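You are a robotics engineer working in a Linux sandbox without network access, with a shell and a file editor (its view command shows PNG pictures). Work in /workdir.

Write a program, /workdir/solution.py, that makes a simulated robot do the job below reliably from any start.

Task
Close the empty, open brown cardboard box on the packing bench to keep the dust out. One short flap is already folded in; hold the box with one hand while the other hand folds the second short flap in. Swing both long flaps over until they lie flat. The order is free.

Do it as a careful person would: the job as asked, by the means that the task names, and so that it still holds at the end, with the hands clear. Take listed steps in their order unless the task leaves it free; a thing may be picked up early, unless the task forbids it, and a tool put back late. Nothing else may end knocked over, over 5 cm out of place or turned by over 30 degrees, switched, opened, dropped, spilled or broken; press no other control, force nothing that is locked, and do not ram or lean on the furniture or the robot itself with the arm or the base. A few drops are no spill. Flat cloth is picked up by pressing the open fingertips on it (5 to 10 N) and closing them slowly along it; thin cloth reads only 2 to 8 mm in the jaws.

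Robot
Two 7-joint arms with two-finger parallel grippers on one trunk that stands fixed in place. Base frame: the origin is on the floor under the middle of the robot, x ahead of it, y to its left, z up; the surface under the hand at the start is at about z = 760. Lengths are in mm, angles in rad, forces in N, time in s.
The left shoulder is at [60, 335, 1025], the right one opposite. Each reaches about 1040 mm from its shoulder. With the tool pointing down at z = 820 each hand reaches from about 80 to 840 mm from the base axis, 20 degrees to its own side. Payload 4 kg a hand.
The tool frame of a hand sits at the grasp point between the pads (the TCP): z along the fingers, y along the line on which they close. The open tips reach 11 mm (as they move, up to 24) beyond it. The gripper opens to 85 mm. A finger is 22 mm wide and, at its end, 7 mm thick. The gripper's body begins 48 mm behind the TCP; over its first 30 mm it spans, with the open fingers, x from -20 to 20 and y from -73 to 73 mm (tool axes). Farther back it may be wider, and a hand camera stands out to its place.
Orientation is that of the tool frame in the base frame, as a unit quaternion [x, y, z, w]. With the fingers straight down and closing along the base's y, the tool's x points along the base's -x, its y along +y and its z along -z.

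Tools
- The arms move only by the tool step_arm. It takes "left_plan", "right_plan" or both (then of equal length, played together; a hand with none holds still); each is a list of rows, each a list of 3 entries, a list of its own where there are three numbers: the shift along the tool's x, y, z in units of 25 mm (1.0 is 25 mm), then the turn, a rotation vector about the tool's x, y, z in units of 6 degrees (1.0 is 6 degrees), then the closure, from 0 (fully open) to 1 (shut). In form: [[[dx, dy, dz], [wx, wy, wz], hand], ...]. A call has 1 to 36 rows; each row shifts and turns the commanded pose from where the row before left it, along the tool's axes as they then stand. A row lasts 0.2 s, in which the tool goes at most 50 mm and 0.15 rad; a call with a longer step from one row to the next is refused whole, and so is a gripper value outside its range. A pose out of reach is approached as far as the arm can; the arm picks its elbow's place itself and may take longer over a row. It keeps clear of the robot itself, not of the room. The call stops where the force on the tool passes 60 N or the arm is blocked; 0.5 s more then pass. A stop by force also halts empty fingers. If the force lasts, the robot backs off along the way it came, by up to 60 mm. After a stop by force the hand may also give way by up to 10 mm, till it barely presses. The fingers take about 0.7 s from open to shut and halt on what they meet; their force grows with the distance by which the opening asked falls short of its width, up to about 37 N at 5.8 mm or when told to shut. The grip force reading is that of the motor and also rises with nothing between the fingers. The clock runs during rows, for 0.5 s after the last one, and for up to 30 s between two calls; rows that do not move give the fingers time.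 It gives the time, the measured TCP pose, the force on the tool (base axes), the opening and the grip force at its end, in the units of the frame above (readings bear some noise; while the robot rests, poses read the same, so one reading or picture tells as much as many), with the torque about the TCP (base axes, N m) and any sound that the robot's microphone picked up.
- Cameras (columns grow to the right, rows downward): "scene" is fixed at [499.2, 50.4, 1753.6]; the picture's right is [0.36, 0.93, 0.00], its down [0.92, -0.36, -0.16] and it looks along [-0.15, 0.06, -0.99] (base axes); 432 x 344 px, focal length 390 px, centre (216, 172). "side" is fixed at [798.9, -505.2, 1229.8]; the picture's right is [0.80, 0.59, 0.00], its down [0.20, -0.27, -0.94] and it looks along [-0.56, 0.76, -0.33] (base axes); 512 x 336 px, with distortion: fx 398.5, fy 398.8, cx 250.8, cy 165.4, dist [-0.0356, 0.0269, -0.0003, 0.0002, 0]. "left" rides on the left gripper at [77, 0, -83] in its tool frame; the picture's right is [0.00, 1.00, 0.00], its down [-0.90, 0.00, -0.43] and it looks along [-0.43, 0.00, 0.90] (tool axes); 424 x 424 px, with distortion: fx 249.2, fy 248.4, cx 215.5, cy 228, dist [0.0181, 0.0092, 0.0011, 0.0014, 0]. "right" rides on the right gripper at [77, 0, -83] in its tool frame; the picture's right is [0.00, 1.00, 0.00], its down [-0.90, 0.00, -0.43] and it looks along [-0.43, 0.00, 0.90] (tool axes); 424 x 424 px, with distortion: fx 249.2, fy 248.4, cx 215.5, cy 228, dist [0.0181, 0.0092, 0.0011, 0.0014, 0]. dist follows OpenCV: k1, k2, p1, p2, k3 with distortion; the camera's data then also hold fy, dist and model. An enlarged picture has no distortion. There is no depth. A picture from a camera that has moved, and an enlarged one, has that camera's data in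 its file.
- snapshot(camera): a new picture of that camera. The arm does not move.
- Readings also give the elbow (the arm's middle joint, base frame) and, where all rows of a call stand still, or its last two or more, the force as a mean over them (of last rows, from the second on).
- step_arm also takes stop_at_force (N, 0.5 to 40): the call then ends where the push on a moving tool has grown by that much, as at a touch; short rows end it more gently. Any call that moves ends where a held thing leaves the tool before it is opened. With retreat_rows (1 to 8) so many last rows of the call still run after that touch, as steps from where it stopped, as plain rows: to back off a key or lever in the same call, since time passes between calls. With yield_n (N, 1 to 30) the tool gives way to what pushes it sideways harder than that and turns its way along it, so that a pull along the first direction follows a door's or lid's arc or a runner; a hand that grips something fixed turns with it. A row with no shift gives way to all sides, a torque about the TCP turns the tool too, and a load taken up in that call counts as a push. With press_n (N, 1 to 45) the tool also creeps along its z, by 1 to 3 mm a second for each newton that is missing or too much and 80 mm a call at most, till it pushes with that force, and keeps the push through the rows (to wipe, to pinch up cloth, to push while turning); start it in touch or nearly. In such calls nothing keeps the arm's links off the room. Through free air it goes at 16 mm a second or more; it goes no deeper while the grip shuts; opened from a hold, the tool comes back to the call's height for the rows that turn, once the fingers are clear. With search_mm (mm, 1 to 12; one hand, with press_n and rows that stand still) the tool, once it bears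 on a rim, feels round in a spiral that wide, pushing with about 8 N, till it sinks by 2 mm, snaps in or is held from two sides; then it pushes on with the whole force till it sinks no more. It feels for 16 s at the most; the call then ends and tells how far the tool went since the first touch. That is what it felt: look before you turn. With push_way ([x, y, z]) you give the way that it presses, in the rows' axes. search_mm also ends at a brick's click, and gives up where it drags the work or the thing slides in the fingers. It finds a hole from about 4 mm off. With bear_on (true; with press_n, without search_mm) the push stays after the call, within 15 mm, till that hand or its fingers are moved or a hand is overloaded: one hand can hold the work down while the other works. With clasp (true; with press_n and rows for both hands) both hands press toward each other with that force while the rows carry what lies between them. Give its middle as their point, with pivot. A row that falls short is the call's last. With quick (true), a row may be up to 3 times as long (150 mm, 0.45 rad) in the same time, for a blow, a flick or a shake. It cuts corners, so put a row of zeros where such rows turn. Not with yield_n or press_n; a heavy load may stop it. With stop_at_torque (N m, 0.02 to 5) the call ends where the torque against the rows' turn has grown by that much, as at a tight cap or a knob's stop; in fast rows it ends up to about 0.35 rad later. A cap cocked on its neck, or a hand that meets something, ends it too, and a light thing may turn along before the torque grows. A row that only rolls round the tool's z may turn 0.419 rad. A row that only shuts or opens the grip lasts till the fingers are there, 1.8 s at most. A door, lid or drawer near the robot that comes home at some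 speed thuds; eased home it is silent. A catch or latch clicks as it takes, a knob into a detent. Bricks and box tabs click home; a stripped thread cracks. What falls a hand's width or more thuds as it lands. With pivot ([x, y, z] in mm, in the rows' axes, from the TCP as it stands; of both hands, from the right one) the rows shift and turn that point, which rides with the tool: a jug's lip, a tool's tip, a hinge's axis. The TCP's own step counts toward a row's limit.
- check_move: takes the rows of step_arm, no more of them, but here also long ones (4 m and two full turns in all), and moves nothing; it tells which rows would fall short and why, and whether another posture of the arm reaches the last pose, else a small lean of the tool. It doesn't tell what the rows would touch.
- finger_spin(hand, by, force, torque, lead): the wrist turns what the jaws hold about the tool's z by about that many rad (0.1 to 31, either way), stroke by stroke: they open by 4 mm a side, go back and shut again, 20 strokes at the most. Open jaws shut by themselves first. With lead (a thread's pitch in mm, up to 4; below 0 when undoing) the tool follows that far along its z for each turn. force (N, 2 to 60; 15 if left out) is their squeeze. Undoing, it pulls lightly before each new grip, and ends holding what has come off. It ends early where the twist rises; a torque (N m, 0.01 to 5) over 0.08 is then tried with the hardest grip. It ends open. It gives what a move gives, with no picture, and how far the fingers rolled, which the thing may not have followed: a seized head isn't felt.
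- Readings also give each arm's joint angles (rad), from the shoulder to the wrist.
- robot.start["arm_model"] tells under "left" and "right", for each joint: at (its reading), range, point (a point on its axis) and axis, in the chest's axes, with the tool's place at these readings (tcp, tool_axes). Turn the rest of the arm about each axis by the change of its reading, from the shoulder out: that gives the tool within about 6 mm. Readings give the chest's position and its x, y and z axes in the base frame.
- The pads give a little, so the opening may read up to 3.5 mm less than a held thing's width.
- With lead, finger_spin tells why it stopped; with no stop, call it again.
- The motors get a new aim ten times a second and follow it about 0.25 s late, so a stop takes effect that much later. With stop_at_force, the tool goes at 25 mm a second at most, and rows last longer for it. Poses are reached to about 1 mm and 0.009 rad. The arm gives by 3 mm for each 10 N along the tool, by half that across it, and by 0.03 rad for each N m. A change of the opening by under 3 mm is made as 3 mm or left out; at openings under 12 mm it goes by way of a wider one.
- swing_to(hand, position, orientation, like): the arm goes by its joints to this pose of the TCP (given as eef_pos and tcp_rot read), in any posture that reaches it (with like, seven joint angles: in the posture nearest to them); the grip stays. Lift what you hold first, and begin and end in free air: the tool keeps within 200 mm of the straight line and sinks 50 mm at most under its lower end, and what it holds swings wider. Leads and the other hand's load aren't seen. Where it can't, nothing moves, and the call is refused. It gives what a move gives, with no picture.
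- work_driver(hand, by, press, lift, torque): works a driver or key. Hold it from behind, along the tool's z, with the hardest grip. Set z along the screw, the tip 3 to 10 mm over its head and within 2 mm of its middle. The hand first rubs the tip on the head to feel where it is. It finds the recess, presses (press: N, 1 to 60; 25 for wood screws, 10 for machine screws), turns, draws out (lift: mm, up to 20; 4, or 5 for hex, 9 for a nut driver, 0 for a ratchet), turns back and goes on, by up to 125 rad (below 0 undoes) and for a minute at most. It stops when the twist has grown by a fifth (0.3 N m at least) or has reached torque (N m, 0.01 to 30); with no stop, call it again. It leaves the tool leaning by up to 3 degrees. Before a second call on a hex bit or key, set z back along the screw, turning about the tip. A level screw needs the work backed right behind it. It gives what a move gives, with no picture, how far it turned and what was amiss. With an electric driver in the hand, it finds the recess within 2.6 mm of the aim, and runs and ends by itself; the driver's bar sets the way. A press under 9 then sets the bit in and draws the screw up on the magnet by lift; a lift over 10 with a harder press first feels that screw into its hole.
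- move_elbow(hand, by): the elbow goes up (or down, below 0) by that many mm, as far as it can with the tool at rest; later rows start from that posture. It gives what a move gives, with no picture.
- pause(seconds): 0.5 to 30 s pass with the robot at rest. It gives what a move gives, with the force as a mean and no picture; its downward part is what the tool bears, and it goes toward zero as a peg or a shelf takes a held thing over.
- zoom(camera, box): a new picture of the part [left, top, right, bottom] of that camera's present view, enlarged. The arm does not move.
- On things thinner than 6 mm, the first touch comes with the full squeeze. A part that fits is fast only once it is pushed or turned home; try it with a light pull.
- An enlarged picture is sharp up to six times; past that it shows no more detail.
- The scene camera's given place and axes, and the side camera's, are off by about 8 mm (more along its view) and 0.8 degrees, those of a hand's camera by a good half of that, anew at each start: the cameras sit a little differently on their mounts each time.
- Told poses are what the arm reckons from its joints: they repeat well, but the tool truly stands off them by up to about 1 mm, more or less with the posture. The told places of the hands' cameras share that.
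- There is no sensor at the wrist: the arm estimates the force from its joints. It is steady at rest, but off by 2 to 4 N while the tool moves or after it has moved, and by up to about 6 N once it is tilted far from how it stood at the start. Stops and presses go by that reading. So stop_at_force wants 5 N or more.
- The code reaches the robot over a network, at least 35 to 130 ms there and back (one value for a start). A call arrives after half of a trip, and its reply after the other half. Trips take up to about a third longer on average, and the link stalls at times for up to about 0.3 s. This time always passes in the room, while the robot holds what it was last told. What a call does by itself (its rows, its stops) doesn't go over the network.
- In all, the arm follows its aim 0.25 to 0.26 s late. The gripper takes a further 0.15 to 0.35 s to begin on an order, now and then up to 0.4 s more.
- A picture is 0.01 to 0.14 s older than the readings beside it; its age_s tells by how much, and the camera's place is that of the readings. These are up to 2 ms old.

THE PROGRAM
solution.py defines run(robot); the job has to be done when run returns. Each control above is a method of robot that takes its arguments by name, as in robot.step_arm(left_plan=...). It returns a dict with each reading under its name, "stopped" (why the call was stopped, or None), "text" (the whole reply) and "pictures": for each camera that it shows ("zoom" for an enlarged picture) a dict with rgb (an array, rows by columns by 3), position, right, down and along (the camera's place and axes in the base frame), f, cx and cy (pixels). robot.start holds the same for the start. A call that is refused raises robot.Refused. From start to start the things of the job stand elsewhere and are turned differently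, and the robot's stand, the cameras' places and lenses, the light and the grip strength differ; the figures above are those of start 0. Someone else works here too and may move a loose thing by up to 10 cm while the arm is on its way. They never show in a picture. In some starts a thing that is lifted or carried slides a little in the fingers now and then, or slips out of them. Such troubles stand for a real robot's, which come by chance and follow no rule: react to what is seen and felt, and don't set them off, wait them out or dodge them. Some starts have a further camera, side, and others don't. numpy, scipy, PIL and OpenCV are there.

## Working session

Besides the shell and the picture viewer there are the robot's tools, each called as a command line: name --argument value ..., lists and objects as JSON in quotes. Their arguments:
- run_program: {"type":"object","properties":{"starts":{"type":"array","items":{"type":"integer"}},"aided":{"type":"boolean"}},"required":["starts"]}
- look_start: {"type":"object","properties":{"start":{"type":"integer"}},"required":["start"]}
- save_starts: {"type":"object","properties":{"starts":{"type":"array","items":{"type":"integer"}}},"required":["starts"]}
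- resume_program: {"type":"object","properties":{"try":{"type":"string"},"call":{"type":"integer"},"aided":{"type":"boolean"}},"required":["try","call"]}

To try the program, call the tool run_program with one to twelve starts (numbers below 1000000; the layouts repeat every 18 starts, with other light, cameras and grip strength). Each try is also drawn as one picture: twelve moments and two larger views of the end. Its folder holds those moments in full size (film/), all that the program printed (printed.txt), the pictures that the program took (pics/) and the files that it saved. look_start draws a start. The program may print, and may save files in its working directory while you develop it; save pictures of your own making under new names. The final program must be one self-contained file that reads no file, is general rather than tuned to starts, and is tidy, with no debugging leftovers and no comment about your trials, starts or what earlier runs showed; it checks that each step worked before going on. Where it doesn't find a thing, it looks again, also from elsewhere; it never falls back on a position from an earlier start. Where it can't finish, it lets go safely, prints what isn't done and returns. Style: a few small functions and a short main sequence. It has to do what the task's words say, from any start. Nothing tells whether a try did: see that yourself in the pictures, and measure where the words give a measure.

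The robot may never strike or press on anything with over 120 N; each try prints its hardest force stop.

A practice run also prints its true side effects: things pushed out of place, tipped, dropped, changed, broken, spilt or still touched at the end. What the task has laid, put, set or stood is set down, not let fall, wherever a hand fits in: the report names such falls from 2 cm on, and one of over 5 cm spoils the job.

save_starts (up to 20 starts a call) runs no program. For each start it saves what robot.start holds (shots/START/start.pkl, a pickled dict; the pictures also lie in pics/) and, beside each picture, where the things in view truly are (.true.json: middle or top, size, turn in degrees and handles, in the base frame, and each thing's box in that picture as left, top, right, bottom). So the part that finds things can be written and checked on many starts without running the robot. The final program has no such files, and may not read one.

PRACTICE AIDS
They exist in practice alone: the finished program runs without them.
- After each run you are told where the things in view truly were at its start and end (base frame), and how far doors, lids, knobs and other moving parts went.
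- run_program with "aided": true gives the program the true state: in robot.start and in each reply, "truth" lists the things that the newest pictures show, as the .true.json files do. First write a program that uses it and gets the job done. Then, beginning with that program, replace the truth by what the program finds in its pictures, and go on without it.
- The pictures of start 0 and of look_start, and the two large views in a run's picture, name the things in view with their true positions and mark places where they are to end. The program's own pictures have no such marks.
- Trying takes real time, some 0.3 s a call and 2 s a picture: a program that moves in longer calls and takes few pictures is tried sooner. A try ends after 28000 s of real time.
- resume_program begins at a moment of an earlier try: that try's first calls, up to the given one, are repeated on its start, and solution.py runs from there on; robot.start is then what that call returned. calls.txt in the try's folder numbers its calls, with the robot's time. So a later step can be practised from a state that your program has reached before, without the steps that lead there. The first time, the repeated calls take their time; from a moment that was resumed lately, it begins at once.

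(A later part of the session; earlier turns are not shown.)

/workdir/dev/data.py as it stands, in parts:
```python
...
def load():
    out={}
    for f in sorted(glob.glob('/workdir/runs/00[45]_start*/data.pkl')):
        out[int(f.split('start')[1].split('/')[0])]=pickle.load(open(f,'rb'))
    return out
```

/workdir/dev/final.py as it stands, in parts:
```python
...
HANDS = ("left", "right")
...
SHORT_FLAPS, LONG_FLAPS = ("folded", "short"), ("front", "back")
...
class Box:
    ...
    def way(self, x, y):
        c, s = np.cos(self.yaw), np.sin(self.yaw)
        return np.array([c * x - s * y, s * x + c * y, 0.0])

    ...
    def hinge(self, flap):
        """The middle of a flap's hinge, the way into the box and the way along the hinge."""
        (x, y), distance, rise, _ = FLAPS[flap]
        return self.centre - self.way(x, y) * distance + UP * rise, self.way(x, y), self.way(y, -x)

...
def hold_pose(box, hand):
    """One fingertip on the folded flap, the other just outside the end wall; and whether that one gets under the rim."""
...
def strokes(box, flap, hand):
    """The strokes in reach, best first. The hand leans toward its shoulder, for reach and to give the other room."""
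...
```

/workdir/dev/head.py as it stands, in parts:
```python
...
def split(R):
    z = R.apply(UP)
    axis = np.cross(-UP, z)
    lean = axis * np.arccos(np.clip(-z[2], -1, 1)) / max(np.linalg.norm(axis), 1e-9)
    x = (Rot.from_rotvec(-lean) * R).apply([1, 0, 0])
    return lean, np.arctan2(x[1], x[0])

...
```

```bash
cd /workdir; ls runs | tail -20; cat runs/009_start17/log.txt | head -80; cat dev/faults.py; cat dev/trace.py
```

```text
007_start33
008_start100
008_start101
008_start102
008_start103
008_start104
008_start105
008_start106
008_start107
008_start108
008_start109
008_start110
008_start111
009_start17
009_start19
009_start20
009_start21
009_start22
009_start24
009_start25
6.2 ([538.0, 22.0], -8.0, [-0.0, 108.0, 108.0, 108.0]) {} {'left': 0.2, 'right': 0.3} ('l', [416.0, 223.3, 1209.8], [-2.0, 0.0, -3.2], 0.0, 35.3) ('r', [416.3, -223.6, 1209.6], [-0.2, -1.2, -0.4], 0.0, 35.8) 
# seen [538.4  23.  886.5] 352.3 [  0. 108. 108. 108.] 582 0.87
12.0 ([538.0, 22.0], -8.0, [-0.0, 108.0, 108.0, 108.0]) {} {'right': 1.7, 'left': 0.8} ('l', [352.8, 45.7, 1012.5], [-1.3, 0.9, 0.2], 0.0, 34.9) ('r', [633.7, 5.8, 1012.7], [-0.4, -0.3, -0.4], 65.9, 0.1) 
# seen [535.8  22.4 886.5] 352.7 [  0. 108. 108. 108.] 232 0.8
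16.5 ([538.0, 22.0], -8.0, [-0.0, 108.0, 108.0, 108.0]) {} {'right': 0.7} ('l', [353.3, 46.1, 1012.5], [-1.3, 0.7, -0.2], 0.0, 35.4) ('r', [632.7, 5.0, 1011.2], [-0.1, -0.2, -1.0], 65.9, 0.1) 
22.4 ([538.0, 22.0], -8.0, [-0.0, 108.0, 108.0, 108.0]) {'stop_at_force': 8} {'right': 13.2} ('l', [353.3, 46.1, 1012.5], [-1.1, 0.7, -0.1], 0.0, 35.0) ('r', [631.3, 4.3, 915.0], [-0.1, -0.9, 2.0], 66.2, 0.1) stopped in row 16 (right hand): the force on the tool changed by as mu
24.9 ([551.0, 19.0], -9.0, [-0.0, 108.0, 108.0, 108.0]) {'press_n': 16.0, 'bear_on': True} {'right': 16.8} ('l', [353.1, 46.1, 1012.6], [-1.2, 0.6, -0.2], 0.0, 35.2) ('r', [630.6, 7.0, 898.4], [-4.7, 0.1, 9.7], 68.8, 3.3) 
26.6 ([547.0, 17.0], -9.0, [-0.0, 108.0, 108.0, 108.0]) {} {'right': 4.6} ('l', [353.2, 46.1, 1012.5], [-1.3, 0.3, -0.5], 0.0, 34.9) ('r', [631.9, 5.9, 894.1], [-0.2, -0.7, 3.6], 81.0, 0.6) 
28.7 ([547.0, 17.0], -9.0, [-0.0, 108.0, 108.0, 108.0]) {} {'right': 3.2} ('l', [353.3, 46.1, 1012.5], [-1.4, 0.1, -0.6], 0.0, 35.3) ('r', [625.1, 1.6, 1008.6], [0.3, 0.0, 0.4], 78.8, 0.0) 
32.5 ([547.0, 17.0], -9.0, [-0.0, 108.0, 108.0, 108.0]) {} {'left': 1.0, 'right': 1.6} ('l', [454.8, 247.3, 1209.8], [-1.1, -1.8, -1.0], 0.0, 35.0) ('r', [453.7, -199.3, 1210.5], [-0.6, -0.9, -0.1], 0.0, 35.2) 
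# seen [547.1  17.8 886.5] 350.9 [  0. 108. 108. 108.] 586 0.85
38.3 ([547.0, 17.0], -9.0, [-0.0, 108.0, 108.0, 108.0]) {} {'right': 1.1, 'left': 2.6} ('l', [363.0, 42.1, 1012.9], [-2.1, -1.0, 0.5], 0.0, 35.7) ('r', [641.9, -2.4, 1010.9], [-0.4, 0.0, -0.5], 67.0, 0.0) 
# seen [544.6  17.4 886.5] 351.5 [  0. 108. 108. 108.] 235 0.81
41.9 ([547.0, 17.0], -9.0, [-0.0, 108.0, 108.0, 108.0]) {} {'right': 0.8} ('l', [363.1, 42.6, 1013.4], [-2.2, -0.6, 0.5], 0.0, 35.2) ('r', [641.0, -2.2, 1010.9], [-1.3, -0.7, 0.3], 67.0, 0.1) 
48.0 ([547.0, 17.0], -9.0, [-0.0, 108.0, 108.0, 108.0]) {'stop_at_force': 8} {'right': 12.7} ('l', [363.1, 42.6, 1013.4], [-2.7, -0.4, 0.3], 0.0, 35.7) ('r', [640.3, -1.3, 914.5], [-0.3, -0.2, 2.0], 67.0, 0.2) stopped in row 16 (right hand): the force on the tool changed by as mu
50.8 ([559.0, 14.0], -11.0, [-0.0, 108.0, 108.0, 108.0]) {'press_n': 16.0, 'bear_on': True} {'right': 16.7} ('l', [362.6, 42.9, 1013.4], [-2.7, -0.4, 0.3], 0.0, 35.3) ('r', [639.9, 1.3, 898.0], [-3.0, 1.3, 10.3], 69.2, 3.3) 
52.7 ([555.0, 12.0], -11.0, [-0.0, 108.0, 108.0, 108.0]) {} {'right': 5.6} ('l', [362.8, 42.9, 1013.3], [-3.1, -0.5, -0.3], 0.0, 35.2) ('r', [641.0, -0.3, 892.8], [1.1, 0.0, 7.4], 80.7, 0.0) 
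54.9 ([555.0, 12.0], -11.0, [-0.0, 108.0, 108.0, 108.0]) {} {'right': 4.2} ('l', [362.9, 42.9, 1013.3], [-2.0, -0.3, 0.0], 0.0, 35.1) ('r', [634.1, -4.1, 1007.6], [-0.3, -0.2, 0.5], 79.2, 0.1) 
58.6 ([555.0, 12.0], -11.0, [-0.0, 108.0, 108.0, 108.0]) {} {'left': 0.9, 'right': 1.1} ('l', [462.7, 241.4, 1210.4], [0.4, -1.3, -1.5], 0.0, 35.7) ('r', [463.4, -206.0, 1208.7], [-1.6, -1.4, -0.8], 0.0, 36.1) 
# seen [555.2  13.  886.5] 349.4 [  0. 108. 108. 108.] 587 0.85
64.7 ([555.0, 12.0], -11.0, [-0.0, 108.0, 108.0, 108.0]) {} {'right': 2.1, 'left': 0.9} ('l', [370.6, 44.8, 1012.4], [-1.4, -0.7, -0.4], 0.0, 35.2) ('r', [651.9, -11.2, 1011.5], [-0.8, 0.2, 0.5], 66.2, 0.1) 
# seen [552.6  12.5 886.5] 350.1 [  0. 108. 108. 108.] 235 0.81
68.3 ([555.0, 12.0], -11.0, [-0.0, 108.0, 108.0, 108.0]) {} {'right': 0.3} ('l', [370.6, 44.8, 1012.4], [-1.5, -0.6, -0.2], 0.0, 35.3) ('r', [648.1, -9.1, 1011.2], [-1.0, 0.2, 0.3], 66.2, 0.1) 
74.4 ([555.0, 12.0], -11.0, [-0.0, 108.0, 108.0, 108.0]) {'stop_at_force': 8} {'right': 13.1} ('l', [370.6, 44.8, 1012.4], [-1.5, -1.3, -0.4], 0.0, 35.8) ('r', [647.6, -8.8, 914.9], [0.1, -0.9, 3.5], 66.2, 0.1) stopped in row 17 (right hand): the force on the tool changed by as mu
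77.3 ([568.0, 8.0], -12.0, [-0.0, 108.1, 108.0, 108.0]) {'press_n': 16.0, 'bear_on': True} {'right': 16.7} ('l', [370.4, 44.9, 1012.5], [-1.6, -1.2, -0.3], 0.0, 35.5) ('r', [646.8, -6.4, 898.4], [-1.9, 1.1, 8.9], 68.8, 2.7) 
78.9 ([563.0, 6.0], -12.0, [-0.0, 108.1, 108.1, 108.1]) {} {'right': 5.2} ('l', [370.5, 44.9, 1012.4], [-1.5, -1.3, -0.5], 0.0, 35.0) ('r', [647.6, -7.2, 893.3], [0.1, 0.3, 5.6], 80.7, 0.1) 
81.0 ([563.0, 6.0], -12.0, [-0.0, 108.1, 108.1, 108.1]) {} {'right': 3.5} ('l', [370.6, 44.9, 1012.4], [-2.2, -0.8, -0.4], 0.0, 35.8) ('r', [641.9, -12.3, 1008.4], [-0.8, -1.5, -0.8], 78.8, 0.1) 
85.0 ([563.0, 6.0], -12.0, [-0.0, 108.1, 108.1, 108.1]) {} {'left': 0.9, 'right': 1.8} ('l', [467.1, 236.8, 1209.6], [-2.0, -2.0, -1.4], 0.0, 35.8) ('r', [465.8, -209.0, 1208.6], [0.0, -1.5, -0.2], 0.0, 31.3) 
# seen [563.7   7.5 886.5] 347.9 [  3. 105. 108. 108.] 588 0.85
90.9 ([563.0, 6.0], -12.0, [-0.0, 108.1, 108.1, 108.1]) {} {'right': 0.8, 'left': 1.4} ('l', [379.1, 44.4, 1012.4], [0.8, 0.2, -0.1], 0.0, 35.1) ('r', [658.0, -17.0, 1011.8], [-0.3, -0.2, 0.3], 65.5, 0.1) 
# seen [560.3   6.4 886.5] 348.6 [  3. 105. 108. 108.] 234 0.81
95.2 ([563.0, 6.0], -12.0, [-0.0, 108.1, 108.1, 108.1]) {} {'right': 0.7} ('l', [379.1, 44.6, 1012.2], [1.0, -0.1, -0.4], 0.0, 35.0) ('r', [654.4, -17.6, 1011.3], [-0.4, 0.4, -0.2], 65.5, 0.1) 
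101.1 ([563.0, 6.0], -12.0, [-0.0, 108.1, 108.1, 108.1]) {'stop_at_force': 8} {'right': 13.1} ('l', [379.0, 44.6, 1012.2], [1.0, -0.3, -0.8], 0.0, 35.5) ('r', [656.3, -17.9, 914.9], [-0.6, -1.7, 2.0], 65.9, 0.1) stopped in row 16 (right hand): the force on the tool changed by as mu
103.5 ([576.0, 2.0], -14.0, [-0.0, 108.1, 108.1, 108.1]) {'press_n': 16.0, 'bear_on': True} {'right': 17.2} ('l', [378.7, 44.6, 1012.3], [1.0, -0.2, -0.8], 0.0, 35.3) ('r', [655.4, -15.6, 897.9], [-4.0, 0.1, 11.5], 68.8, 3.8) 
105.2 ([572.0, 0.0], -14.0, [-0.0, 108.1, 108.1, 108.1]) {} {'right': 5.2} ('l', [378.9, 44.6, 1012.2], [0.5, -0.4, -0.6], 0.0, 35.3) ('r', [656.0, -17.3, 893.0], [0.2, 0.1, 6.7], 80.7, 0.1) 
107.4 ([572.0, 0.0], -14.0, [-0.0, 108.1, 108.1, 108.1]) {} {'right': 4.2} ('l', [379.1, 44.6, 1012.2], [0.3, -0.2, -0.4], 0.0, 35.6) ('r', [650.4, -20.9, 1007.5], [-1.7, 0.9, 0.1], 78.8, 0.1) 
111.3 ([572.0, 0.0], -14.0, [-0.0, 108.1, 108.1, 108.1]) {} {'left': 0.6, 'right': 1.1} ('l', [469.3, 230.3, 1208.7], [-1.4, -1.2, -0.5], 0.0, 35.3) ('r', [469.4, -214.2, 1208.7], [-1.0, -0.9, -0.1], 0.0, 31.7) 
# seen [570.    1.8 886.5] 346.1 [  0. 105. 108. 108.] 585 0.85
117.2 ([572.0, 0.0], -14.0, [-0.0, 108.1, 108.1, 108.1]) {} {'right': 1.0, 'left': 0.7} ('l', [387.4, 43.8, 1013.3], [-1.2, -0.8, 0.2], 0.0, 35.4) ('r', [663.0, -25.9, 1011.0], [-0.6, -0.1, 0.1], 65.9, 0.0) 
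# seen [5.692e+02 8.000e-01 8.865e+02] 346.7 [  0. 105. 108. 108.] 231 0.82
120.7 ([572.0, 0.0], -14.0, [-0.0, 108.1, 108.1, 108.1]) {} {'right': 1.0} ('l', [386.7, 43.7, 1013.3], [-1.6, -0.3, 1.4], 0.0, 35.6) ('r', [662.8, -25.8, 1012.2], [-1.1, -0.3, -0.6], 65.9, 0.1) 
126.7 ([572.0, 0.0], -14.0, [-0.0, 108.1, 108.1, 108.1]) {'stop_at_force': 8} {'right': 13.1} ('l', [386.7, 43.7, 1013.4], [-1.7, -0.2, 1.5], 0.0, 35.2) ('r', [663.0, -26.7, 914.9], [-1.0, -0.6, 2.1], 65.9, 0.0) stopped in row 16 (right hand): the force on the tool changed by as mu
129.0 ([586.0, -5.0], -15.0, [-0.0, 108.1, 108.1, 108.1]) {'press_n': 16.0, 'bear_on': True} {'right': 16.6} ('l', [386.4, 43.7, 1013.5], [-1.9, -0.1, 1.4], 0.0, 35.2) ('r', [663.4, -24.1, 898.5], [-4.1, 0.3, 12.2], 68.8, 4.1) 
130.6 ([581.0, -6.0], -16.0, [-0.0, 108.1, 108.1, 108.1]) {} {'right': 5.4} ('l', [386.6, 43.7, 1013.4], [-1.4, -0.2, 1.2], 0.0, 35.4) ('r', [663.8, -25.2, 893.2], [0.4, 0.3, 5.6], 80.7, 0.0) 
132.7 ([581.0, -6.0], -16.0, [-0.0, 108.1, 108.1, 108.1]) {} {'right': 4.6} ('l', [386.7, 43.7, 1013.4], [-1.5, -0.2, 1.0], 0.0, 36.0) ('r', [657.2, -29.1, 1007.2], [-1.2, 0.2, 0.6], 78.8, 0.0) 
136.7 ([581.0, -6.0], -16.0, [-0.0, 108.1, 108.1, 108.1]) {} {'left': 0.8, 'right': 1.4} ('l', [470.6, 224.1, 1207.3], [-0.1, -1.2, -1.2], 0.0, 35.7) ('r', [470.7, -221.3, 1207.0], [-0.3, -1.4, 0.3], 0.0, 35.6) 
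# seen [579.5  -4.5 886.5] 344.6 [  0. 105. 108. 108.] 583 0.85
142.6 ([581.0, -6.0], -16.0, [-0.0, 108.1, 108.1, 108.1]) {} {'right': 0.5, 'left': 1.9} ('l', [396.8, 44.1, 1012.8], [-0.8, -1.3, -0.9], 0.0, 35.6) ('r', [672.4, -35.3, 1012.0], [0.4, -0.1, 0.2], 66.2, 0.0) 
# seen [578.7  -5.5 886.5] 345.2 [  0. 105. 108. 108.] 233 0.81
146.0 ([581.0, -6.0], -16.0, [-0.0, 108.1, 108.1, 108.1]) {} {'right': 0.7} ('l', [396.9, 44.4, 1013.2], [-0.9, -1.2, -1.0], 0.0, 35.6) ('r', [672.3, -35.4, 1011.0], [-0.3, -0.3, 0.3], 65.9, 0.0) 
152.2 ([581.0, -6.0], -16.0, [-0.0, 108.1, 108.1, 108.1]) {'stop_at_force': 8} {'right': 12.6} ('l', [396.9, 44.4, 1013.2], [-0.8, -1.6, -0.8], 0.0, 35.6) ('r', [671.9, -34.6, 914.4], [0.1, -1.2, 3.2], 66.2, 0.1) stopped in row 17 (right hand): the force on the tool changed by as mu
154.5 ([594.0, -11.0], -17.0, [-0.0, 108.1, 108.1, 108.1]) {'press_n': 16.0, 'bear_on': True} {'right': 16.4} ('l', [396.7, 44.4, 1013.3], [-0.8, -1.6, -0.9], 0.0, 35.4) ('r', [672.1, -32.6, 898.1], [-4.3, -0.1, 10.2], 69.2, 3.8) 
156.3 ([591.0, -13.0], -18.0, [-0.0, 108.1, 108.1, 108.1]) {} {'right': 5.5} ('l', [396.9, 44.5, 1013.2], [-0.4, -0.8, 0.0], 0.0, 35.7) ('r', [673.5, -33.8, 892.9], [1.9, 0.4, 5.9], 80.7, 0.1) 
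158.4 ([590.0, -13.0], -18.0, [-0.0, 108.1, 108.1, 108.1]) {} {'right': 4.2} ('l', [396.9, 44.4, 1013.2], [-0.5, -0.8, -0.1], 0.0, 35.3) ('r', [665.8, -37.1, 1007.5], [-0.3, -0.1, 0.6], 79.2, 0.1) 
162.6 ([590.0, -13.0], -18.0, [-0.0, 108.1, 108.1, 108.1]) {} {'left': 0.5, 'right': 0.6} ('l', [472.3, 217.5, 1206.9], [-0.6, -0.8, -1.9], 0.0, 35.2) ('r', [472.4, -225.9, 1207.5], [-0.7, -1.1, 1.0], 0.0, 34.9) 
# seen [588.  -11.4 886.5] 342.8 [  0. 108. 108. 108.] 587 0.84
168.5 ([590.0, -13.0], -18.0, [-0.0, 108.1, 108.1, 108.1]) {} {'right': 0.9, 'left': 2.0} ('l', [407.3, 43.0, 1011.8], [-1.1, -1.8, -0.8], 0.0, 35.6) ('r', [680.7, -45.3, 1011.4], [-0.3, 0.1, 0.1], 65.9, 0.1) 
# seen [587.2 -12.1 886.5] 343.5 [  0. 108. 108. 108.] 236 0.82
172.1 ([590.0, -13.0], -18.0, [-0.0, 108.1, 108.1, 108.1]) {} {'right': 0.8} ('l', [407.6, 42.9, 1012.0], [-2.0, -1.1, -0.8], 0.0, 35.3) ('r', [679.1, -44.8, 1010.8], [-0.1, -0.8, 0.3], 65.9, 0.1) 
178.2 ([590.0, -13.0], -18.0, [-0.0, 108.1, 108.1, 108.1]) {'stop_at_force': 8} {'right': 12.9} ('l', [407.6, 42.8, 1012.0], [-2.3, -1.0, -0.4], 0.0, 35.1) ('r', [679.1, -44.0, 914.7], [0.0, 0.1, 1.5], 65.9, 0.0) stopped in row 17 (right hand): the force on the tool changed by as mu
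180.5 ([602.0, -19.0], -19.0, [-0.0, 108.1, 108.1, 108.1]) {'press_n': 16.0, 'bear_on': True} {'right': 16.8} ('l', [407.3, 42.9, 1012.1], [-2.3, -1.1, -0.4], 0.0, 35.6) ('r', [679.7, -41.7, 898.1], [-2.9, -0.6, 11.3], 68.8, 4.1) 
182.5 ([598.0, -20.0], -19.0, [-0.0, 108.1, 108.1, 108.1]) {} {'right': 5.9} ('l', [407.5, 42.9, 1012.0], [-3.0, -0.5, -0.7], 0.0, 35.5) ('r', [679.8, -42.8, 892.3], [-0.5, 0.2, 6.9], 80.3, 0.0) 
184.6 ([598.0, -20.0], -19.0, [-0.0, 108.1, 108.1, 108.1]) {} {'right': 5.2} ('l', [407.6, 42.9, 1012.0], [-2.5, -0.4, -1.2], 0.0, 34.8) ('r', [673.8, -46.2, 1006.4], [-0.5, -1.0, 0.4], 78.8, 0.1) 
188.8 ([598.0, -20.0], -19.0, [-0.0, 108.1, 108.1, 108.1]) {} {'left': 0.5, 'right': 1.7} ('l', [473.7, 210.3, 1206.7], [-0.9, -0.1, -1.0], 0.0, 35.9) ('r', [473.5, -233.4, 1205.0], [-0.8, -0.8, -0.6], 0.0, 29.2) 
# seen [596.8 -20.5 886.5] 341.2 [  0. 108. 108. 108.] 585 0.84
195.0 ([598.0, -20.0], -19.0, [-0.0, 108.1, 108.1, 108.1]) {} {'right': 0.7, 'left': 1.3} ('l', [418.5, 37.4, 1012.2], [-2.9, 0.3, -1.2], 0.0, 35.4) ('r', [688.3, -56.9, 1011.7], [-0.6, 0.3, -0.2], 65.5, 0.1) 
# seen [595.4 -19.3 886.5] 341.7 [  0. 108. 108. 108.] 238 0.82
198.8 ([598.0, -20.0], -19.0, [-0.0, 108.1, 108.1, 108.1]) {} {'right': 0.4} ('l', [418.6, 37.6, 1012.7], [-2.4, 0.5, -0.9], 0.0, 35.6) ('r', [687.0, -54.4, 1011.7], [-0.9, 0.3, 0.2], 65.5, 0.1) 
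204.8 ([598.0, -20.0], -19.0, [-0.0, 108.1, 108.1, 108.1]) {'stop_at_force': 8} {'right': 13.0} ('l', [418.6, 37.6, 1012.7], [-2.8, 0.4, -0.5], 0.0, 35.2) ('r', [686.2, -54.2, 914.8], [0.0, -0.6, 2.9], 65.9, 0.1) stopped in row 16 (right hand): the force on the tool changed by as mu
207.2 ([609.0, -25.0], -21.0, [-0.0, 108.1, 108.1, 108.1]) {'press_n': 16.0, 'bear_on': True} {'right': 16.6} ('l', [418.4, 38.0, 1013.1], [-2.7, 0.3, -0.5], 0.0, 35.8) ('r', [685.5, -51.2, 898.5], [-3.7, 1.2, 11.2], 68.5, 3.5) 
208.9 ([605.0, -27.0], -21.0, [-0.0, 108.1, 108.1, 108.1]) {} {'right': 5.9} ('l', [418.6, 37.9, 1013.0], [-2.7, 1.0, -0.2], 0.0, 34.9) ('r', [686.3, -52.9, 892.9], [0.2, 2.3, 5.2], 80.7, 0.0) 
211.1 ([605.0, -27.0], -21.0, [-0.0, 108.1, 108.1, 108.1]) {} {'right': 3.3} ('l', [418.7, 37.9, 1012.9], [-2.4, 1.0, -0.3], 0.0, 35.3) ('r', [680.4, -56.1, 1008.5], [-0.5, -0.7, -0.6], 78.4, 0.0) 
215.2 ([605.0, -27.0], -21.0, [-0.0, 108.1, 108.1, 108.1]) {} {'left': 0.7, 'right': 1.7} ('l', [476.0, 200.6, 1205.4], [0.2, -1.0, -1.3], 0.0, 35.3) ('r', [474.6, -240.0, 1205.6], [-0.5, -1.1, 0.0], 0.0, 35.3) 
# seen [604.2 -25.5 886.5] 339.4 [  0. 105. 108. 108.] 598 0.84
221.4 ([605.0, -27.0], -21.0, [-0.0, 108.1, 108.1, 108.1]) {} {'right': 1.1, 'left': 2.0} ('l', [427.0, 37.7, 1013.8], [-0.3, -1.1, -0.9], 0.0, 35.4) ('r', [694.5, -64.8, 1012.4], [-0.3, -0.7, 1.2], 67.0, 0.1) 
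# seen [602.4 -25.6 886.5] 340.0 [  0. 105. 108. 108.] 234 0.82
225.1 ([605.0, -27.0], -21.0, [-0.0, 108.1, 108.1, 108.1]) {} {'right': 0.8} ('l', [427.2, 38.0, 1013.8], [-0.5, -1.2, -0.9], 0.0, 35.1) ('r', [693.0, -63.0, 1011.2], [0.2, 0.0, -0.6], 67.0, 0.0) 
231.1 ([605.0, -27.0], -21.0, [-0.0, 108.1, 108.1, 108.1]) {'stop_at_force': 8} {'right': 13.1} ('l', [427.1, 38.0, 1013.9], [-0.5, -0.5, -0.5], 0.0, 35.6) ('r', [691.7, -63.3, 914.9], [0.0, -0.7, 2.3], 67.0, 0.1) stopped in row 16 (right hand): the force on the tool changed by as mu
233.9 ([617.0, -32.0], -23.0, [-0.0, 108.2, 108.2, 108.2]) {'press_n': 16.0, 'bear_on': True} {'right': 16.8} ('l', [426.9, 38.1, 1014.0], [-0.6, -0.6, -0.6], 0.0, 35.3) ('r', [691.5, -60.7, 898.3], [-3.5, 0.8, 10.2], 68.8, 3.3) 
235.7 ([613.0, -33.0], -23.0, [-0.0, 108.2, 108.2, 108.2]) {} {'right': 5.5} ('l', [427.1, 38.0, 1013.9], [-0.8, -0.2, -0.6], 0.0, 35.2) ('r', [692.4, -62.4, 893.1], [0.5, 0.4, 6.0], 80.7, 0.2) 

# ======== dev fault injection (wrong beliefs) ========
_run=run; _survey=survey; _confirm=confirm
def run(robot):
    global survey, confirm, HOLD_POSTURES, plainly_seen
    c=_truth(robot.start); x,y=c[0]; key=(round(x),round(y))
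    n={'s':0,'c':0}; S={}; C={}
    if key==(525,129): S={1:(60,-70),3:(-80,30)}; name='survey wrong'
    if key==(502,-6): C={1:(-45,0)}; name='hold lands outside/in'
    if key==(537,-83): C={1:(10,70)}; name='hold lands on long flap'
    if key==(459,106): C={2:(35,0),5:(0,0)}; name='short stroke comes down on the flap'
    if key==(414,-44): C={3:(0,70),4:(0,0),5:(0,-70)}; name='long stroke wrong'
    if key==(538,22): HOLD_POSTURES=HOLD_POSTURES[-2:]; name='press only'
    if key==(479,91): plainly_seen=lambda *a: False; name='never seen'
    print('SCENARIO',name)
    def survey(rig,last=None):
        n['s']+=1; b=_survey(rig,last); d=S.get(n['s']); return replace(b,centre=b.centre+b.way(*d)) if d else b
    def confirm(rig,box):
        n['c']+=1; b=_confirm(rig,box); d=C.get(n['c']); return replace(b,centre=b.centre+b.way(*d)) if d else b
    _run(robot)


# ======== dev tracing only ========
import pickle as _pk, time as _t
_DATA=[]; _T={}
def _log(*a):
    with open('log.txt','a') as f: print(*a,file=f)
def _truth(r):
    t=r.get('truth')
    if not t: return ''
    if isinstance(t,dict): t=t.get('things',t)
    _T.update({x['name'].split()[0]:x for x in t if 'master' in x['name']})
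    return (_T['master']['centre'][:2],_T['master'].get('yaw'),[_T[k]['now'] for k in ('right','left','front','back') if k in _T])
_follow=Rig.follow
def _f(self,paths,**o):
    r=_follow(self,paths,**o); s=self.readings
    miss={h:round(float(np.linalg.norm(self.pose(h)[0]-p[-1][0])),1) for h,p in paths.items()}
    _log(s['time_s'],_truth(s),{k:v for k,v in o.items() if k!='push_way'},miss,*[(h[0],s[h+'_eef_pos'],s[h+'_wrist_force'],s[h+'_gripper_width'],s[h+'_finger_force']) for h in HANDS],(r or '')[:70])
    return r
Rig.follow=_f
def _v(self):
    P={n:self.robot.snapshot(camera=n)['pictures'][n] for n in CAMERAS}; _DATA.append(P); _pk.dump(_DATA,open('views.pkl','wb'))
    return [make_view(P[n],n in HANDS) for n in CAMERAS]
Rig.views=_v
_ps=plainly_seen
def plainly_seen(box,views):
    s=support(box,views[:2]); _log('# seen',np.round(box.centre,1),round(np.degrees(box.yaw),1),np.round(np.degrees(list(box.angles.values()))),len(s),round(float(s.mean()),2))
    return _ps(box,views)
_cf=Rig.can_follow
def _c(self,hand,path):
    r=_cf(self,hand,path); _log('# can_follow',hand,r,len(path)); return r
Rig.can_follow=_c
```

```bash
cd /workdir/dev; cat p1.py | head -60; cat stats.py; cat ../runs/009_start21/log.txt | cut -c1-260 | head -70
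```

```text
import json,glob
exec(open('head.py').read())
def layouts():
    out={}
    for k in range(18):
        T={}
        for f in glob.glob(f'/workdir/shots/{k}/pics/*.true.json'):
            t=json.load(open(f)); t=t.get('things',t) if isinstance(t,dict) else t
            T.update({x['name'].split()[0]:x for x in t if 'master' in x['name']})
        a,c=(np.array(T[n]['pivot']) for n in ('right','left'))
        out[k]=(np.r_[T['master']['centre'][:2],886.5],np.arctan2(*(a-c)[1::-1]))
    return out
def seg(a,b,n=15): return np.linspace(a,b,n)
def arm(h,p,R):
    w=p-R.apply(UP)*WRIST_BACK
    return np.vstack([seg(shoulder(h),w)[:,:2]])
if __name__=='__main__':
  for k,(c,yaw) in layouts().items():
    box=Box(c,yaw,{})
    rel=np.degrees(wrap(yaw-np.arctan2(c[1],c[0])))
    s=f'{k:2d} {np.round(c[:2])} yaw {np.degrees(yaw):5.0f} rel {rel:5.0f} '
    for H in HANDS:
        F=HANDS[H=='left']
        for tilt,lean in [(20, 0), (16, 0), (16, 10), (14, 18), (12, 25), (12, 32),(0,20),(-15,20),(-30,20)]:
            p,R=hold_pose(box,H,*np.radians([tilt,lean]))
            if stretch(H,p,R)<EASY_REACH: break
        hinge,inward=box.hinge('short'); out=np.arctan2(-inward[1],-inward[0])
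        Q=Rot.from_rotvec(unit(np.cross(UP,shoulder(F)-hinge))*np.radians(15))*upright(easy_heading(F,hinge,[out,out+np.pi/2,out-np.pi/2]))
        path=stroke(box,'short',Q)
        cl=min(np.linalg.norm(arm(H,p,R)[:,None]-arm(F,*q)[None],axis=2).min() for q in (path[0],path[-1]))
        near=min(np.linalg.norm((q[0]-q[1].apply(UP)*WRIST_BACK-shoulder(F))[:2]) for q in path)
        s+=f' | {H[0]} {tilt:3d},{lean:2d} st {stretch(H,p,R):4.0f} cl {cl:4.0f} Fnear {near:4.0f}'
    print(s)
import re,sys,glob,numpy as np
for f in sorted(glob.glob(sys.argv[1]+'/log.txt')):
    L=open(f).read().splitlines()
    seen=[l.split()[-1] for l in L if l.startswith('# seen')]
    ang=[re.findall(r'\[([^\]]*)\]',l)[1].split() for l in L if l.startswith('# seen')][-1]
    hold=[];press=[];H=None;mid=[]
    for l in L:
        if l.startswith('#'): continue
        m=re.findall(r"\('([lr])', (\[[^\]]*\]), (\[[^\]]*\]), ([-\d.]+), ([-\d.]+)\)",l); S={a:(eval(b),eval(c),float(d),float(e)) for a,b,c,d,e in m}
        h=re.search(r"\} \{'(l|r)",l).group(1)
        if 'bear_on' in l: H=h; hold.append(f"{S[h][2]:.0f}/{S[h][3]:.0f}"+('!' if 'stopped' in l else ''))
        elif 'press_n' in l:
            press.append(f"{S[h][0][2]:.1f}/{S[h][1][2]:.0f}")
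            if len(press)==1: mid=(H,S[H][1][2],S[H][3])
    print(f.split('/')[1],'sup',min(seen),'end',*ang,'| hold',*hold,'| after fold',*mid,'| press',*press,'| nofollow',sum('False' in l for l in L if 'can_follow' in l))
6.2 ([537.0, -83.0], 33.0, [-0.0, 108.0, 108.0, 108.0]) {} {'left': 0.4, 'right': 0.6} ('l', [416.2, 223.6, 1209.4], [0.3, -1.8, -0.6], 0.0, 27.0) ('r', [416.4, -223.2, 1210.1], [1.8, -2.4, -1.8], 0.0, 26.4) 
# seen [541.5 -78.8 886.5] 32.8 [  0. 108. 108. 108.] 557 0.88
11.6 ([537.0, -83.0], 33.0, [-0.0, 108.0, 108.0, 108.0]) {} {'left': 1.0, 'right': 1.2} ('l', [627.6, -16.4, 1011.1], [0.1, -0.7, 0.0], 66.9, 0.1) ('r', [383.9, -181.9, 1012.3], [1.3, -2.3, -0.4], 0.0, 26.7) 
# seen [539.8 -82.6 886.5] 33.0 [  0. 108. 108. 108.] 368 0.87
15.8 ([537.0, -83.0], 33.0, [-0.0, 108.0, 108.0, 108.0]) {} {'left': 0.6} ('l', [595.0, 51.0, 1012.1], [1.7, -1.2, 1.0], 66.9, 0.1) ('r', [384.0, -182.0, 1012.3], [1.2, -1.9, -0.5], 0.0, 26.1) 
22.3 ([537.0, -83.0], 33.0, [-0.0, 108.0, 108.0, 181.8]) {'stop_at_force': 8} {'left': 14.1} ('l', [593.7, 51.4, 893.4], [1.2, 0.0, 3.9], 66.9, 1.4) ('r', [383.9, -181.9, 1012.4], [1.2, -1.8, -0.5], 0.0, 26.9) stopped in row 16 (left hand): the force on the to
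23.3 ([537.0, -83.0], 33.0, [-0.0, 108.0, 108.0, 181.8]) {} {'left': 1.1} ('l', [594.7, 50.6, 898.4], [1.7, 0.2, 0.6], 66.9, 0.0) ('r', [384.0, -181.9, 1012.3], [1.1, -1.8, -0.5], 0.0, 26.5) 
25.1 ([537.0, -83.0], 33.0, [-0.0, 108.0, 108.0, 181.8]) {} {'left': 0.4} ('l', [583.1, 42.9, 899.3], [1.7, -0.3, 2.0], 66.9, 0.1) ('r', [384.0, -181.9, 1012.3], [1.1, -1.8, -0.5], 0.0, 26.8) 
27.5 ([537.0, -83.0], 33.0, [-0.0, 108.0, 108.0, 183.4]) {'press_n': 16.0, 'bear_on': True} {'left': 7.8} ('l', [584.1, 43.1, 891.6], [1.7, 1.9, 15.4], 68.3, 6.1) ('r', [383.7, -181.9, 1012.4], [1.1, -1.8, -0.5], 0.0, 26.8) 
30.5 ([537.0, -83.0], 33.0, [-0.0, 108.0, 108.0, 183.9]) {'press_n': 16.0, 'bear_on': True} {'left': 2.1} ('l', [583.0, 42.4, 893.2], [-2.2, 1.9, 16.2], 64.7, 7.1) ('r', [383.6, -181.9, 1012.5], [1.2, -1.8, -0.5], 0.0, 27.0) 
33.3 ([537.0, -83.0], 33.0, [-0.0, 108.0, 108.0, 184.1]) {'press_n': 16.0, 'bear_on': True} {'left': 1.9} ('l', [582.0, 41.5, 894.6], [-3.3, 0.6, 16.1], 61.3, 8.0) ('r', [383.6, -181.9, 1012.5], [1.2, -1.9, -0.5], 0.0, 26.0) 
# seen [539.7 -83.2 888.6] 33.3 [  0. 108. 108. 108.] 250 0.88
36.5 ([537.0, -83.0], 33.0, [-0.0, 108.0, 108.0, 184.1]) {} {'left': 5.4} ('l', [584.3, 43.5, 890.1], [0.9, 0.8, 9.8], 73.6, 4.5) ('r', [383.8, -181.9, 1012.4], [0.3, -0.9, -1.4], 0.0, 26.7) 
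38.7 ([537.0, -83.0], 33.0, [-0.0, 108.0, 108.0, 184.1]) {} {'left': 7.1} ('l', [585.3, 42.9, 1004.7], [0.7, -0.7, 0.3], 72.0, 0.0) ('r', [384.0, -181.9, 1012.3], [0.6, -1.7, -0.8], 0.0, 26.2) 
42.0 ([537.0, -83.0], 33.0, [-0.0, 108.0, 108.0, 184.1]) {} {'left': 1.2, 'right': 0.5} ('l', [457.8, 145.2, 1210.6], [0.0, -2.1, -1.3], 0.0, 26.3) ('r', [457.0, -302.3, 1209.5], [0.8, -1.7, -1.3], 0.0, 26.4) 
# seen [541.8 -81.1 886.5] 32.7 [  0. 108. 108.  84.] 584 0.77
47.0 ([537.0, -83.0], 33.0, [-0.0, 108.0, 108.0, 184.1]) {} {'left': 0.8, 'right': 0.3} ('l', [628.3, -19.3, 1011.3], [1.5, -1.2, 1.3], 66.4, 0.1) ('r', [384.3, -183.1, 1012.9], [3.2, -2.5, -1.2], 0.0, 27.1) 
# seen [540.4 -83.3 886.5] 32.9 [  0. 108. 108.  84.] 367 0.87
50.9 ([537.0, -83.0], 33.0, [-0.0, 108.0, 108.0, 184.1]) {} {'left': 0.6} ('l', [627.3, -20.7, 1010.9], [1.3, -0.6, -0.1], 66.4, 0.1) ('r', [384.4, -183.2, 1013.0], [2.7, -2.4, -1.0], 0.0, 26.3) 
58.0 ([537.0, -83.0], 33.0, [-0.0, 108.0, 108.0, 184.2]) {'stop_at_force': 8} {'left': 10.7} ('l', [627.1, -20.2, 894.4], [-0.1, 0.6, 1.7], 66.9, 0.8) ('r', [384.4, -183.2, 1013.0], [3.4, -1.9, 0.0], 0.0, 26.8) stopped in row 19 (left hand): the force on the t
59.0 ([537.0, -83.0], 33.0, [-0.0, 108.0, 108.0, 184.2]) {} {'left': 0.8} ('l', [627.5, -21.3, 900.0], [0.1, 0.3, -0.5], 66.4, 0.1) ('r', [384.4, -183.2, 1013.0], [3.4, -1.9, -0.1], 0.0, 26.6) 
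60.8 ([536.0, -84.0], 33.0, [-0.0, 108.0, 108.0, 184.2]) {} {'left': 0.4} ('l', [615.3, -27.9, 900.3], [3.1, 0.6, 1.5], 66.4, 0.4) ('r', [384.5, -183.2, 1013.0], [3.4, -1.9, 0.0], 0.0, 26.6) 
63.2 ([536.0, -84.0], 33.0, [-0.0, 108.1, 108.1, 184.2]) {'press_n': 16.0, 'bear_on': True} {'left': 7.4} ('l', [616.1, -28.1, 892.9], [-2.2, 1.4, 15.6], 68.3, 6.3) ('r', [384.1, -183.1, 1013.2], [3.4, -1.9, -0.1], 0.0, 26.2) 
65.9 ([536.0, -85.0], 33.0, [-0.0, 108.1, 108.1, 184.2]) {'press_n': 16.0, 'bear_on': True} {'left': 1.2} ('l', [615.7, -28.6, 893.9], [-1.0, 0.9, 15.9], 66.1, 15.5) ('r', [384.1, -183.1, 1013.2], [3.4, -1.9, 0.0], 0.0, 26.8) 
# seen [537.5 -84.  885.2] 33.2 [  0. 108. 108.  84.] 245 0.87
# can_follow right True 12
68.2 ([536.0, -85.0], 33.0, [-0.0, 108.1, 108.1, 184.2]) {} {'right': 0.8} ('l', [615.7, -28.6, 894.0], [-1.4, 1.3, 17.0], 66.1, 14.7) ('r', [380.7, -187.7, 1011.3], [1.4, -0.5, 0.3], 0.0, 26.8) 
70.4 ([536.0, -85.0], 33.0, [-0.0, 108.1, 108.1, 184.3]) {'stop_at_force': 15} {'right': 1.0} ('l', [615.8, -28.6, 894.0], [-1.0, 0.8, 15.6], 66.1, 14.3) ('r', [380.8, -187.6, 969.9], [1.3, -1.8, -1.1], 0.0, 26.6) 
76.6 ([536.0, -85.0], 33.0, [-0.0, 7.0, 108.1, 184.3]) {'stop_at_force': 15} {'right': 0.6} ('l', [615.8, -28.6, 894.1], [-0.8, 0.8, 15.7], 65.5, 14.0) ('r', [484.3, -122.5, 919.2], [1.5, -3.1, 1.6], 0.0, 26.2) 
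79.0 ([536.0, -85.0], 33.0, [-0.0, -0.0, 108.1, 184.3]) {'press_n': 10} {'right': 8.6} ('l', [615.9, -28.6, 894.1], [-0.5, 0.7, 15.4], 65.5, 14.9) ('r', [483.9, -122.1, 910.6], [-2.2, -1.7, 10.9], 0.0, 26.3) 
81.3 ([536.0, -85.0], 33.0, [-0.0, -0.0, 108.1, 184.4]) {} {'right': 4.7} ('l', [615.9, -28.7, 894.1], [-0.8, 0.8, 15.8], 65.5, 14.4) ('r', [480.6, -123.6, 1005.5], [-0.7, -1.7, -0.7], 0.0, 26.5) 
83.1 ([536.0, -85.0], 33.0, [-0.0, -0.0, 108.1, 184.4]) {} {'left': 5.3} ('l', [615.9, -29.5, 888.9], [1.3, 0.1, 10.2], 77.6, 4.6) ('r', [480.6, -123.7, 1005.1], [1.4, -1.8, -0.7], 0.0, 26.7) 
85.3 ([536.0, -85.0], 33.0, [-0.0, -0.0, 108.1, 184.4]) {} {'left': 6.9} ('l', [617.1, -24.5, 1003.4], [0.1, -0.1, 0.4], 75.6, 0.2) ('r', [480.8, -123.7, 1005.0], [1.2, -1.7, -0.5], 0.0, 26.9) 
88.3 ([536.0, -85.0], 33.0, [-0.0, -0.0, 108.1, 184.4]) {} {'left': 1.1, 'right': 1.5} ('l', [453.3, 140.5, 1208.6], [0.4, -0.9, 0.2], 0.0, 26.5) ('r', [453.9, -306.9, 1209.7], [2.7, -2.0, -0.3], 0.0, 26.8) 
# seen [539.8 -83.4 885.2] 32.5 [  0.   3. 108.  84.] 565 0.78
92.9 ([536.0, -85.0], 33.0, [-0.0, -0.0, 108.1, 184.4]) {} {'left': 1.3} ('l', [462.9, 36.0, 1014.7], [0.4, -0.6, 2.0], 0.0, 26.7) ('r', [453.9, -306.7, 1209.7], [0.7, -1.2, -1.3], 0.0, 26.7) 
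# seen [538.8 -83.1 885.2] 32.5 [  0.   3. 108.  84.] 414 0.78
# can_follow left True 12
95.1 ([536.0, -85.0], 33.0, [-0.0, -0.0, 108.1, 184.4]) {} {'left': 0.6} ('l', [462.9, 35.6, 1015.9], [0.7, -1.0, 0.7], 0.0, 27.0) ('r', [454.0, -306.8, 1209.6], [0.3, -0.8, -0.8], 0.0, 26.8) 
97.4 ([536.0, -85.0], 33.0, [-0.0, -0.0, 108.1, 184.4]) {'stop_at_force': 15} {'left': 0.4} ('l', [462.7, 36.3, 972.4], [0.2, -0.1, 2.5], 0.0, 26.7) ('r', [454.0, -306.8, 1209.5], [0.3, -0.8, -0.8], 0.0, 26.3) 
103.3 ([536.0, -85.0], 33.0, [-0.0, -0.0, 108.1, 184.4]) {'stop_at_force': 15} {'left': 0.7} ('l', [522.5, -56.8, 921.4], [0.4, -0.3, 1.2], 0.0, 26.5) ('r', [454.0, -306.8, 1209.6], [0.2, -0.8, -0.7], 0.0, 26.2) 
105.7 ([536.0, -85.0], 33.0, [-0.0, -0.0, 108.1, 184.4]) {'press_n': 10} {'left': 23.7} ('l', [522.7, -57.1, 897.7], [1.1, -0.6, 0.0], 0.0, 26.4) ('r', [454.0, -306.8, 1209.6], [0.2, -0.8, -0.8], 0.0, 26.7) 
107.9 ([536.0, -85.0], 33.0, [-0.0, -0.0, 108.1, 184.4]) {} {'left': 0.8} ('l', [522.1, -57.5, 1010.4], [1.0, -1.8, 0.4], 0.0, 26.1) ('r', [454.0, -306.8, 1209.6], [0.2, -0.7, -0.7], 0.0, 26.6) 
110.3 ([536.0, -85.0], 33.0, [-0.0, -0.0, 108.1, 184.4]) {} {'left': 0.6, 'right': 0.3} ('l', [456.3, 140.3, 1208.2], [1.0, -1.4, 0.6], 0.0, 26.4) ('r', [455.6, -306.8, 1208.2], [1.7, -1.1, 0.7], 0.0, 26.6) 
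# seen [539.7 -83.5 885.2] 32.5 [  0.   3. 108.  84.] 588 0.79
114.8 ([536.0, -85.0], 33.0, [-0.0, -0.0, 108.1, 184.4]) {} {'left': 0.8} ('l', [463.0, 36.2, 1015.4], [0.4, -1.5, 0.7], 0.0, 26.7) ('r', [455.4, -306.7, 1208.5], [2.0, -0.3, 0.5], 0.0, 27.3) 
# seen [538.7 -83.2 885.2] 32.5 [  0.   3. 108.  84.] 405 0.77
# can_follow left True 12
117.1 ([536.0, -85.0], 33.0, [-0.0, -0.0, 108.1, 184.4]) {} {'left': 0.3} ('l', [462.6, 36.1, 1015.4], [0.9, -1.4, 0.4], 0.0, 26.9) ('r', [455.5, -306.8, 1208.4], [2.0, -0.4, -0.2], 0.0, 26.3) 
119.4 ([536.0, -85.0], 33.0, [-0.0, -0.0, 108.1, 184.4]) {'stop_at_force': 15} {'left': 0.4} ('l', [462.7, 35.7, 972.8], [1.9, -1.5, 0.8], 0.0, 26.9) ('r', [455.5, -306.8, 1208.4], [2.0, -0.8, 0.1], 0.0, 26.4) 
125.3 ([536.0, -85.0], 33.0, [-0.0, -0.0, 108.1, 184.4]) {'stop_at_force': 15} {'left': 1.1} ('l', [522.0, -57.0, 920.8], [0.0, -0.1, 1.4], 0.0, 27.2) ('r', [455.5, -306.7, 1208.4], [1.4, -0.3, 0.9], 0.0, 26.2) 
127.7 ([536.0, -85.0], 33.0, [-0.0, -0.0, 108.1, 184.4]) {'press_n': 10} {'left': 23.8} ('l', [522.1, -57.4, 897.0], [0.3, -1.1, 1.3], 0.0, 26.4) ('r', [455.5, -306.8, 1208.3], [1.5, -0.4, 0.7], 0.0, 27.0) 
129.9 ([536.0, -85.0], 33.0, [-0.0, -0.0, 108.1, 184.4]) {} {'left': 0.8} ('l', [522.5, -57.2, 1010.9], [0.5, -1.5, -1.1], 0.0, 26.4) ('r', [455.5, -306.8, 1208.4], [1.7, -0.9, 1.0], 0.0, 26.6) 
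132.4 ([536.0, -85.0], 33.0, [-0.0, -0.0, 108.1, 184.4]) {} {'left': 0.9, 'right': 0.2} ('l', [455.9, 139.1, 1208.8], [0.0, -1.8, -0.8], 0.0, 26.9) ('r', [455.6, -306.8, 1208.2], [1.5, -2.5, -1.1], 0.0, 27.0) 
# seen [539.6 -83.4 885.2] 32.5 [  3.   3. 108.  84.] 589 0.79
137.2 ([536.0, -85.0], 33.0, [-0.0, -0.0, 108.1, 184.4]) {} {'left': 1.3} ('l', [462.3, 35.5, 1015.5], [1.2, -0.5, 1.6], 0.0, 26.5) ('r', [455.5, -307.0, 1208.4], [3.1, -1.5, -0.6], 0.0, 26.8) 
# seen [538.7 -83.4 885.2] 32.5 [  3.   3. 108.  84.] 416 0.78
# can_follow left True 12
139.5 ([536.0, -85.0], 33.0, [-0.0, -0.0, 108.1, 184.4]) {} {'left': 0.4} ('l', [462.5, 35.8, 1015.4], [1.1, -0.1, -0.2], 0.0, 26.7) ('r', [455.6, -306.9, 1208.3], [3.1, -1.7, -0.7], 0.0, 26.7) 
141.8 ([536.0, -85.0], 33.0, [-0.0, -0.0, 108.1, 184.4]) {'stop_at_force': 15} {'left': 0.4} ('l', [463.0, 36.1, 972.6], [1.0, -1.2, 0.0], 0.0, 26.8) ('r', [455.6, -306.9, 1208.3], [3.1, -1.7, -0.8], 0.0, 26.6) 
147.9 ([536.0, -85.0], 33.0, [-0.0, -0.0, 108.1, 184.4]) {'stop_at_force': 15} {'left': 0.8} ('l', [522.7, -58.1, 922.2], [0.5, -0.4, 1.6], 0.0, 26.2) ('r', [455.6, -306.9, 1208.3], [2.9, -1.5, -0.9], 0.0, 26.3) 
150.3 ([536.0, -85.0], 33.0, [-0.0, -0.0, 108.1, 184.4]) {'press_n': 10} {'left': 23.8} ('l', [522.3, -57.7, 898.4], [-0.1, -0.4, 1.7], 0.0, 26.5) ('r', [455.6, -306.9, 1208.3], [2.9, -1.5, -0.9], 0.0, 27.1) 
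152.5 ([536.0, -85.0], 33.0, [-0.0, -0.0, 108.1, 184.4]) {} {'left': 0.6} ('l', [522.8, -57.5, 1010.5], [0.3, -0.7, -0.2], 0.0, 27.1) ('r', [455.6, -306.9, 1208.3], [2.9, -1.5, -0.9], 0.0, 27.0) 
155.1 ([536.0, -85.0], 33.0, [-0.0, -0.0, 108.1, 184.4]) {} {'left': 2.0, 'right': 0.2} ('l', [455.9, 138.7, 1209.8], [0.3, -1.1, -0.7], 0.0, 26.7) ('r', [455.6, -306.7, 1208.2], [3.0, -2.4, -1.0], 0.0, 26.2) 
# seen [539.7 -84.  885.2] 32.5 [  0.   0. 108.  84.] 586 0.79
159.6 ([536.0, -85.0], 33.0, [-0.0, -0.0, 108.1, 184.4]) {} {'left': 2.1} ('l', [462.0, 35.4, 1014.5], [0.9, -0.8, 0.5], 0.0, 26.8) ('r', [455.5, -306.9, 1208.4], [1.7, -1.0, -1.2], 0.0, 26.9) 
# seen [538.3 -83.4 885.2] 32.5 [  0.   0. 108.  84.] 398 0.77
# can_follow left True 12
161.7 ([536.0, -85.0], 33.0, [-0.0, -0.0, 108.1, 184.4]) {} {'left': 0.7} ('l', [461.9, 35.6, 1016.2], [1.3, -1.6, 0.7], 0.0, 26.9) ('r', [455.5, -306.8, 1208.4], [1.7, -1.0, -1.2], 0.0, 27.1) 
164.0 ([536.0, -85.0], 33.0, [-0.0, -0.0, 108.1, 184.4]) {'stop_at_force': 15} {'left': 0.8} ('l', [462.3, 36.7, 972.4], [1.6, -2.1, 0.9], 0.0, 26.5) ('r', [455.5, -306.8, 1208.3], [1.8, -1.0, -1.2], 0.0, 26.4) 
```

```bash
cd /workdir/dev; cat > p2.py <<'EOF'
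import json,glob,sys
exec(open('final.py').read())
def layouts():
    out={}
    for k in range(18):
        T={}
        for f in glob.glob(f'/workdir/shots/{k}/pics/*.true.json'):
            t=json.load(open(f)); t=t.get('things',t) if isinstance(t,dict) else t
            T.update({x['name'].split()[0]:x for x in t if 'master' in x['name']})
        a,c=(np.array(T[n]['pivot']) for n in ('right','left'))
        out[k]=(np.r_[T['master']['centre'][:2],886.5],np.arctan2(*(a-c)[1::-1]))
    return out
def feas(box):
    holder, folder = HANDS if np.cross(box.centre, box.way(1, 0))[2] > 0 else HANDS[::-1]
    try: r=hold_pose(box,holder)
    except Trouble: return 'H'
    if len(r)>2 and not r[2]: return 'p'
    try: strokes(box,'short',folder)
    except Trouble: return 'S'
    for flap in LONG_FLAPS:
        m,i,_=box.hinge(flap)
        try: strokes(box,flap,'left' if (m-i*400)[1]>0 else 'right')
        except Trouble: return 'L'
    return '.'
if __name__=='__main__':
  for k,(c,yaw) in layouts().items():
    s=f'{k:2d} {np.round(c[:2])} yaw {np.degrees(yaw):5.0f} '+feas(Box(c,yaw,{}))
    for r in (30,60,100):
        s+='  '+''.join(feas(Box(c+r*np.array([np.cos(a),np.sin(a),0]),yaw,{})) for a in np.radians(np.arange(0,360,30)))
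    print(s)
EOF
python3 p2.py
```

```text
 0 [486.  44.] yaw  -103 .  ............  ............  ............
 1 [525. 129.] yaw   -85 .  ............  ............  ............
 2 [502.  -6.] yaw    13 .  ............  ............  p..........p
 3 [537. -83.] yaw    33 .  ............  ............  ............
 4 [459. 106.] yaw   116 .  ............  ............  ............
 5 [ 487. -124.] yaw   -31 .  ............  ............  ............
 6 [414. -44.] yaw  -118 .  ............  ............  ............
 7 [479.  91.] yaw   -88 .  ............  ............  ............
 8 [521. -77.] yaw  -122 .  ............  ............  ............
 9 [449. 146.] yaw    49 .  ............  ............  ............
10 [461.  63.] yaw    71 .  ............  ............  ............
11 [ 507. -169.] yaw    85 .  ............  ............  ............
12 [481.  13.] yaw   -78 .  ............  ............  ............
13 [416. 144.] yaw     6 .  ............  ppp.........  pppp.......p
14 [ 527. -131.] yaw   -85 .  ............  ............  ............
15 [ 586. -136.] yaw    47 .  ............  ............  ...........H
16 [ 609. -178.] yaw   -48 .  ............  ............  L.........LL
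17 [538.  22.] yaw    -8 .  ............  ppp........p  pppp.......p
```

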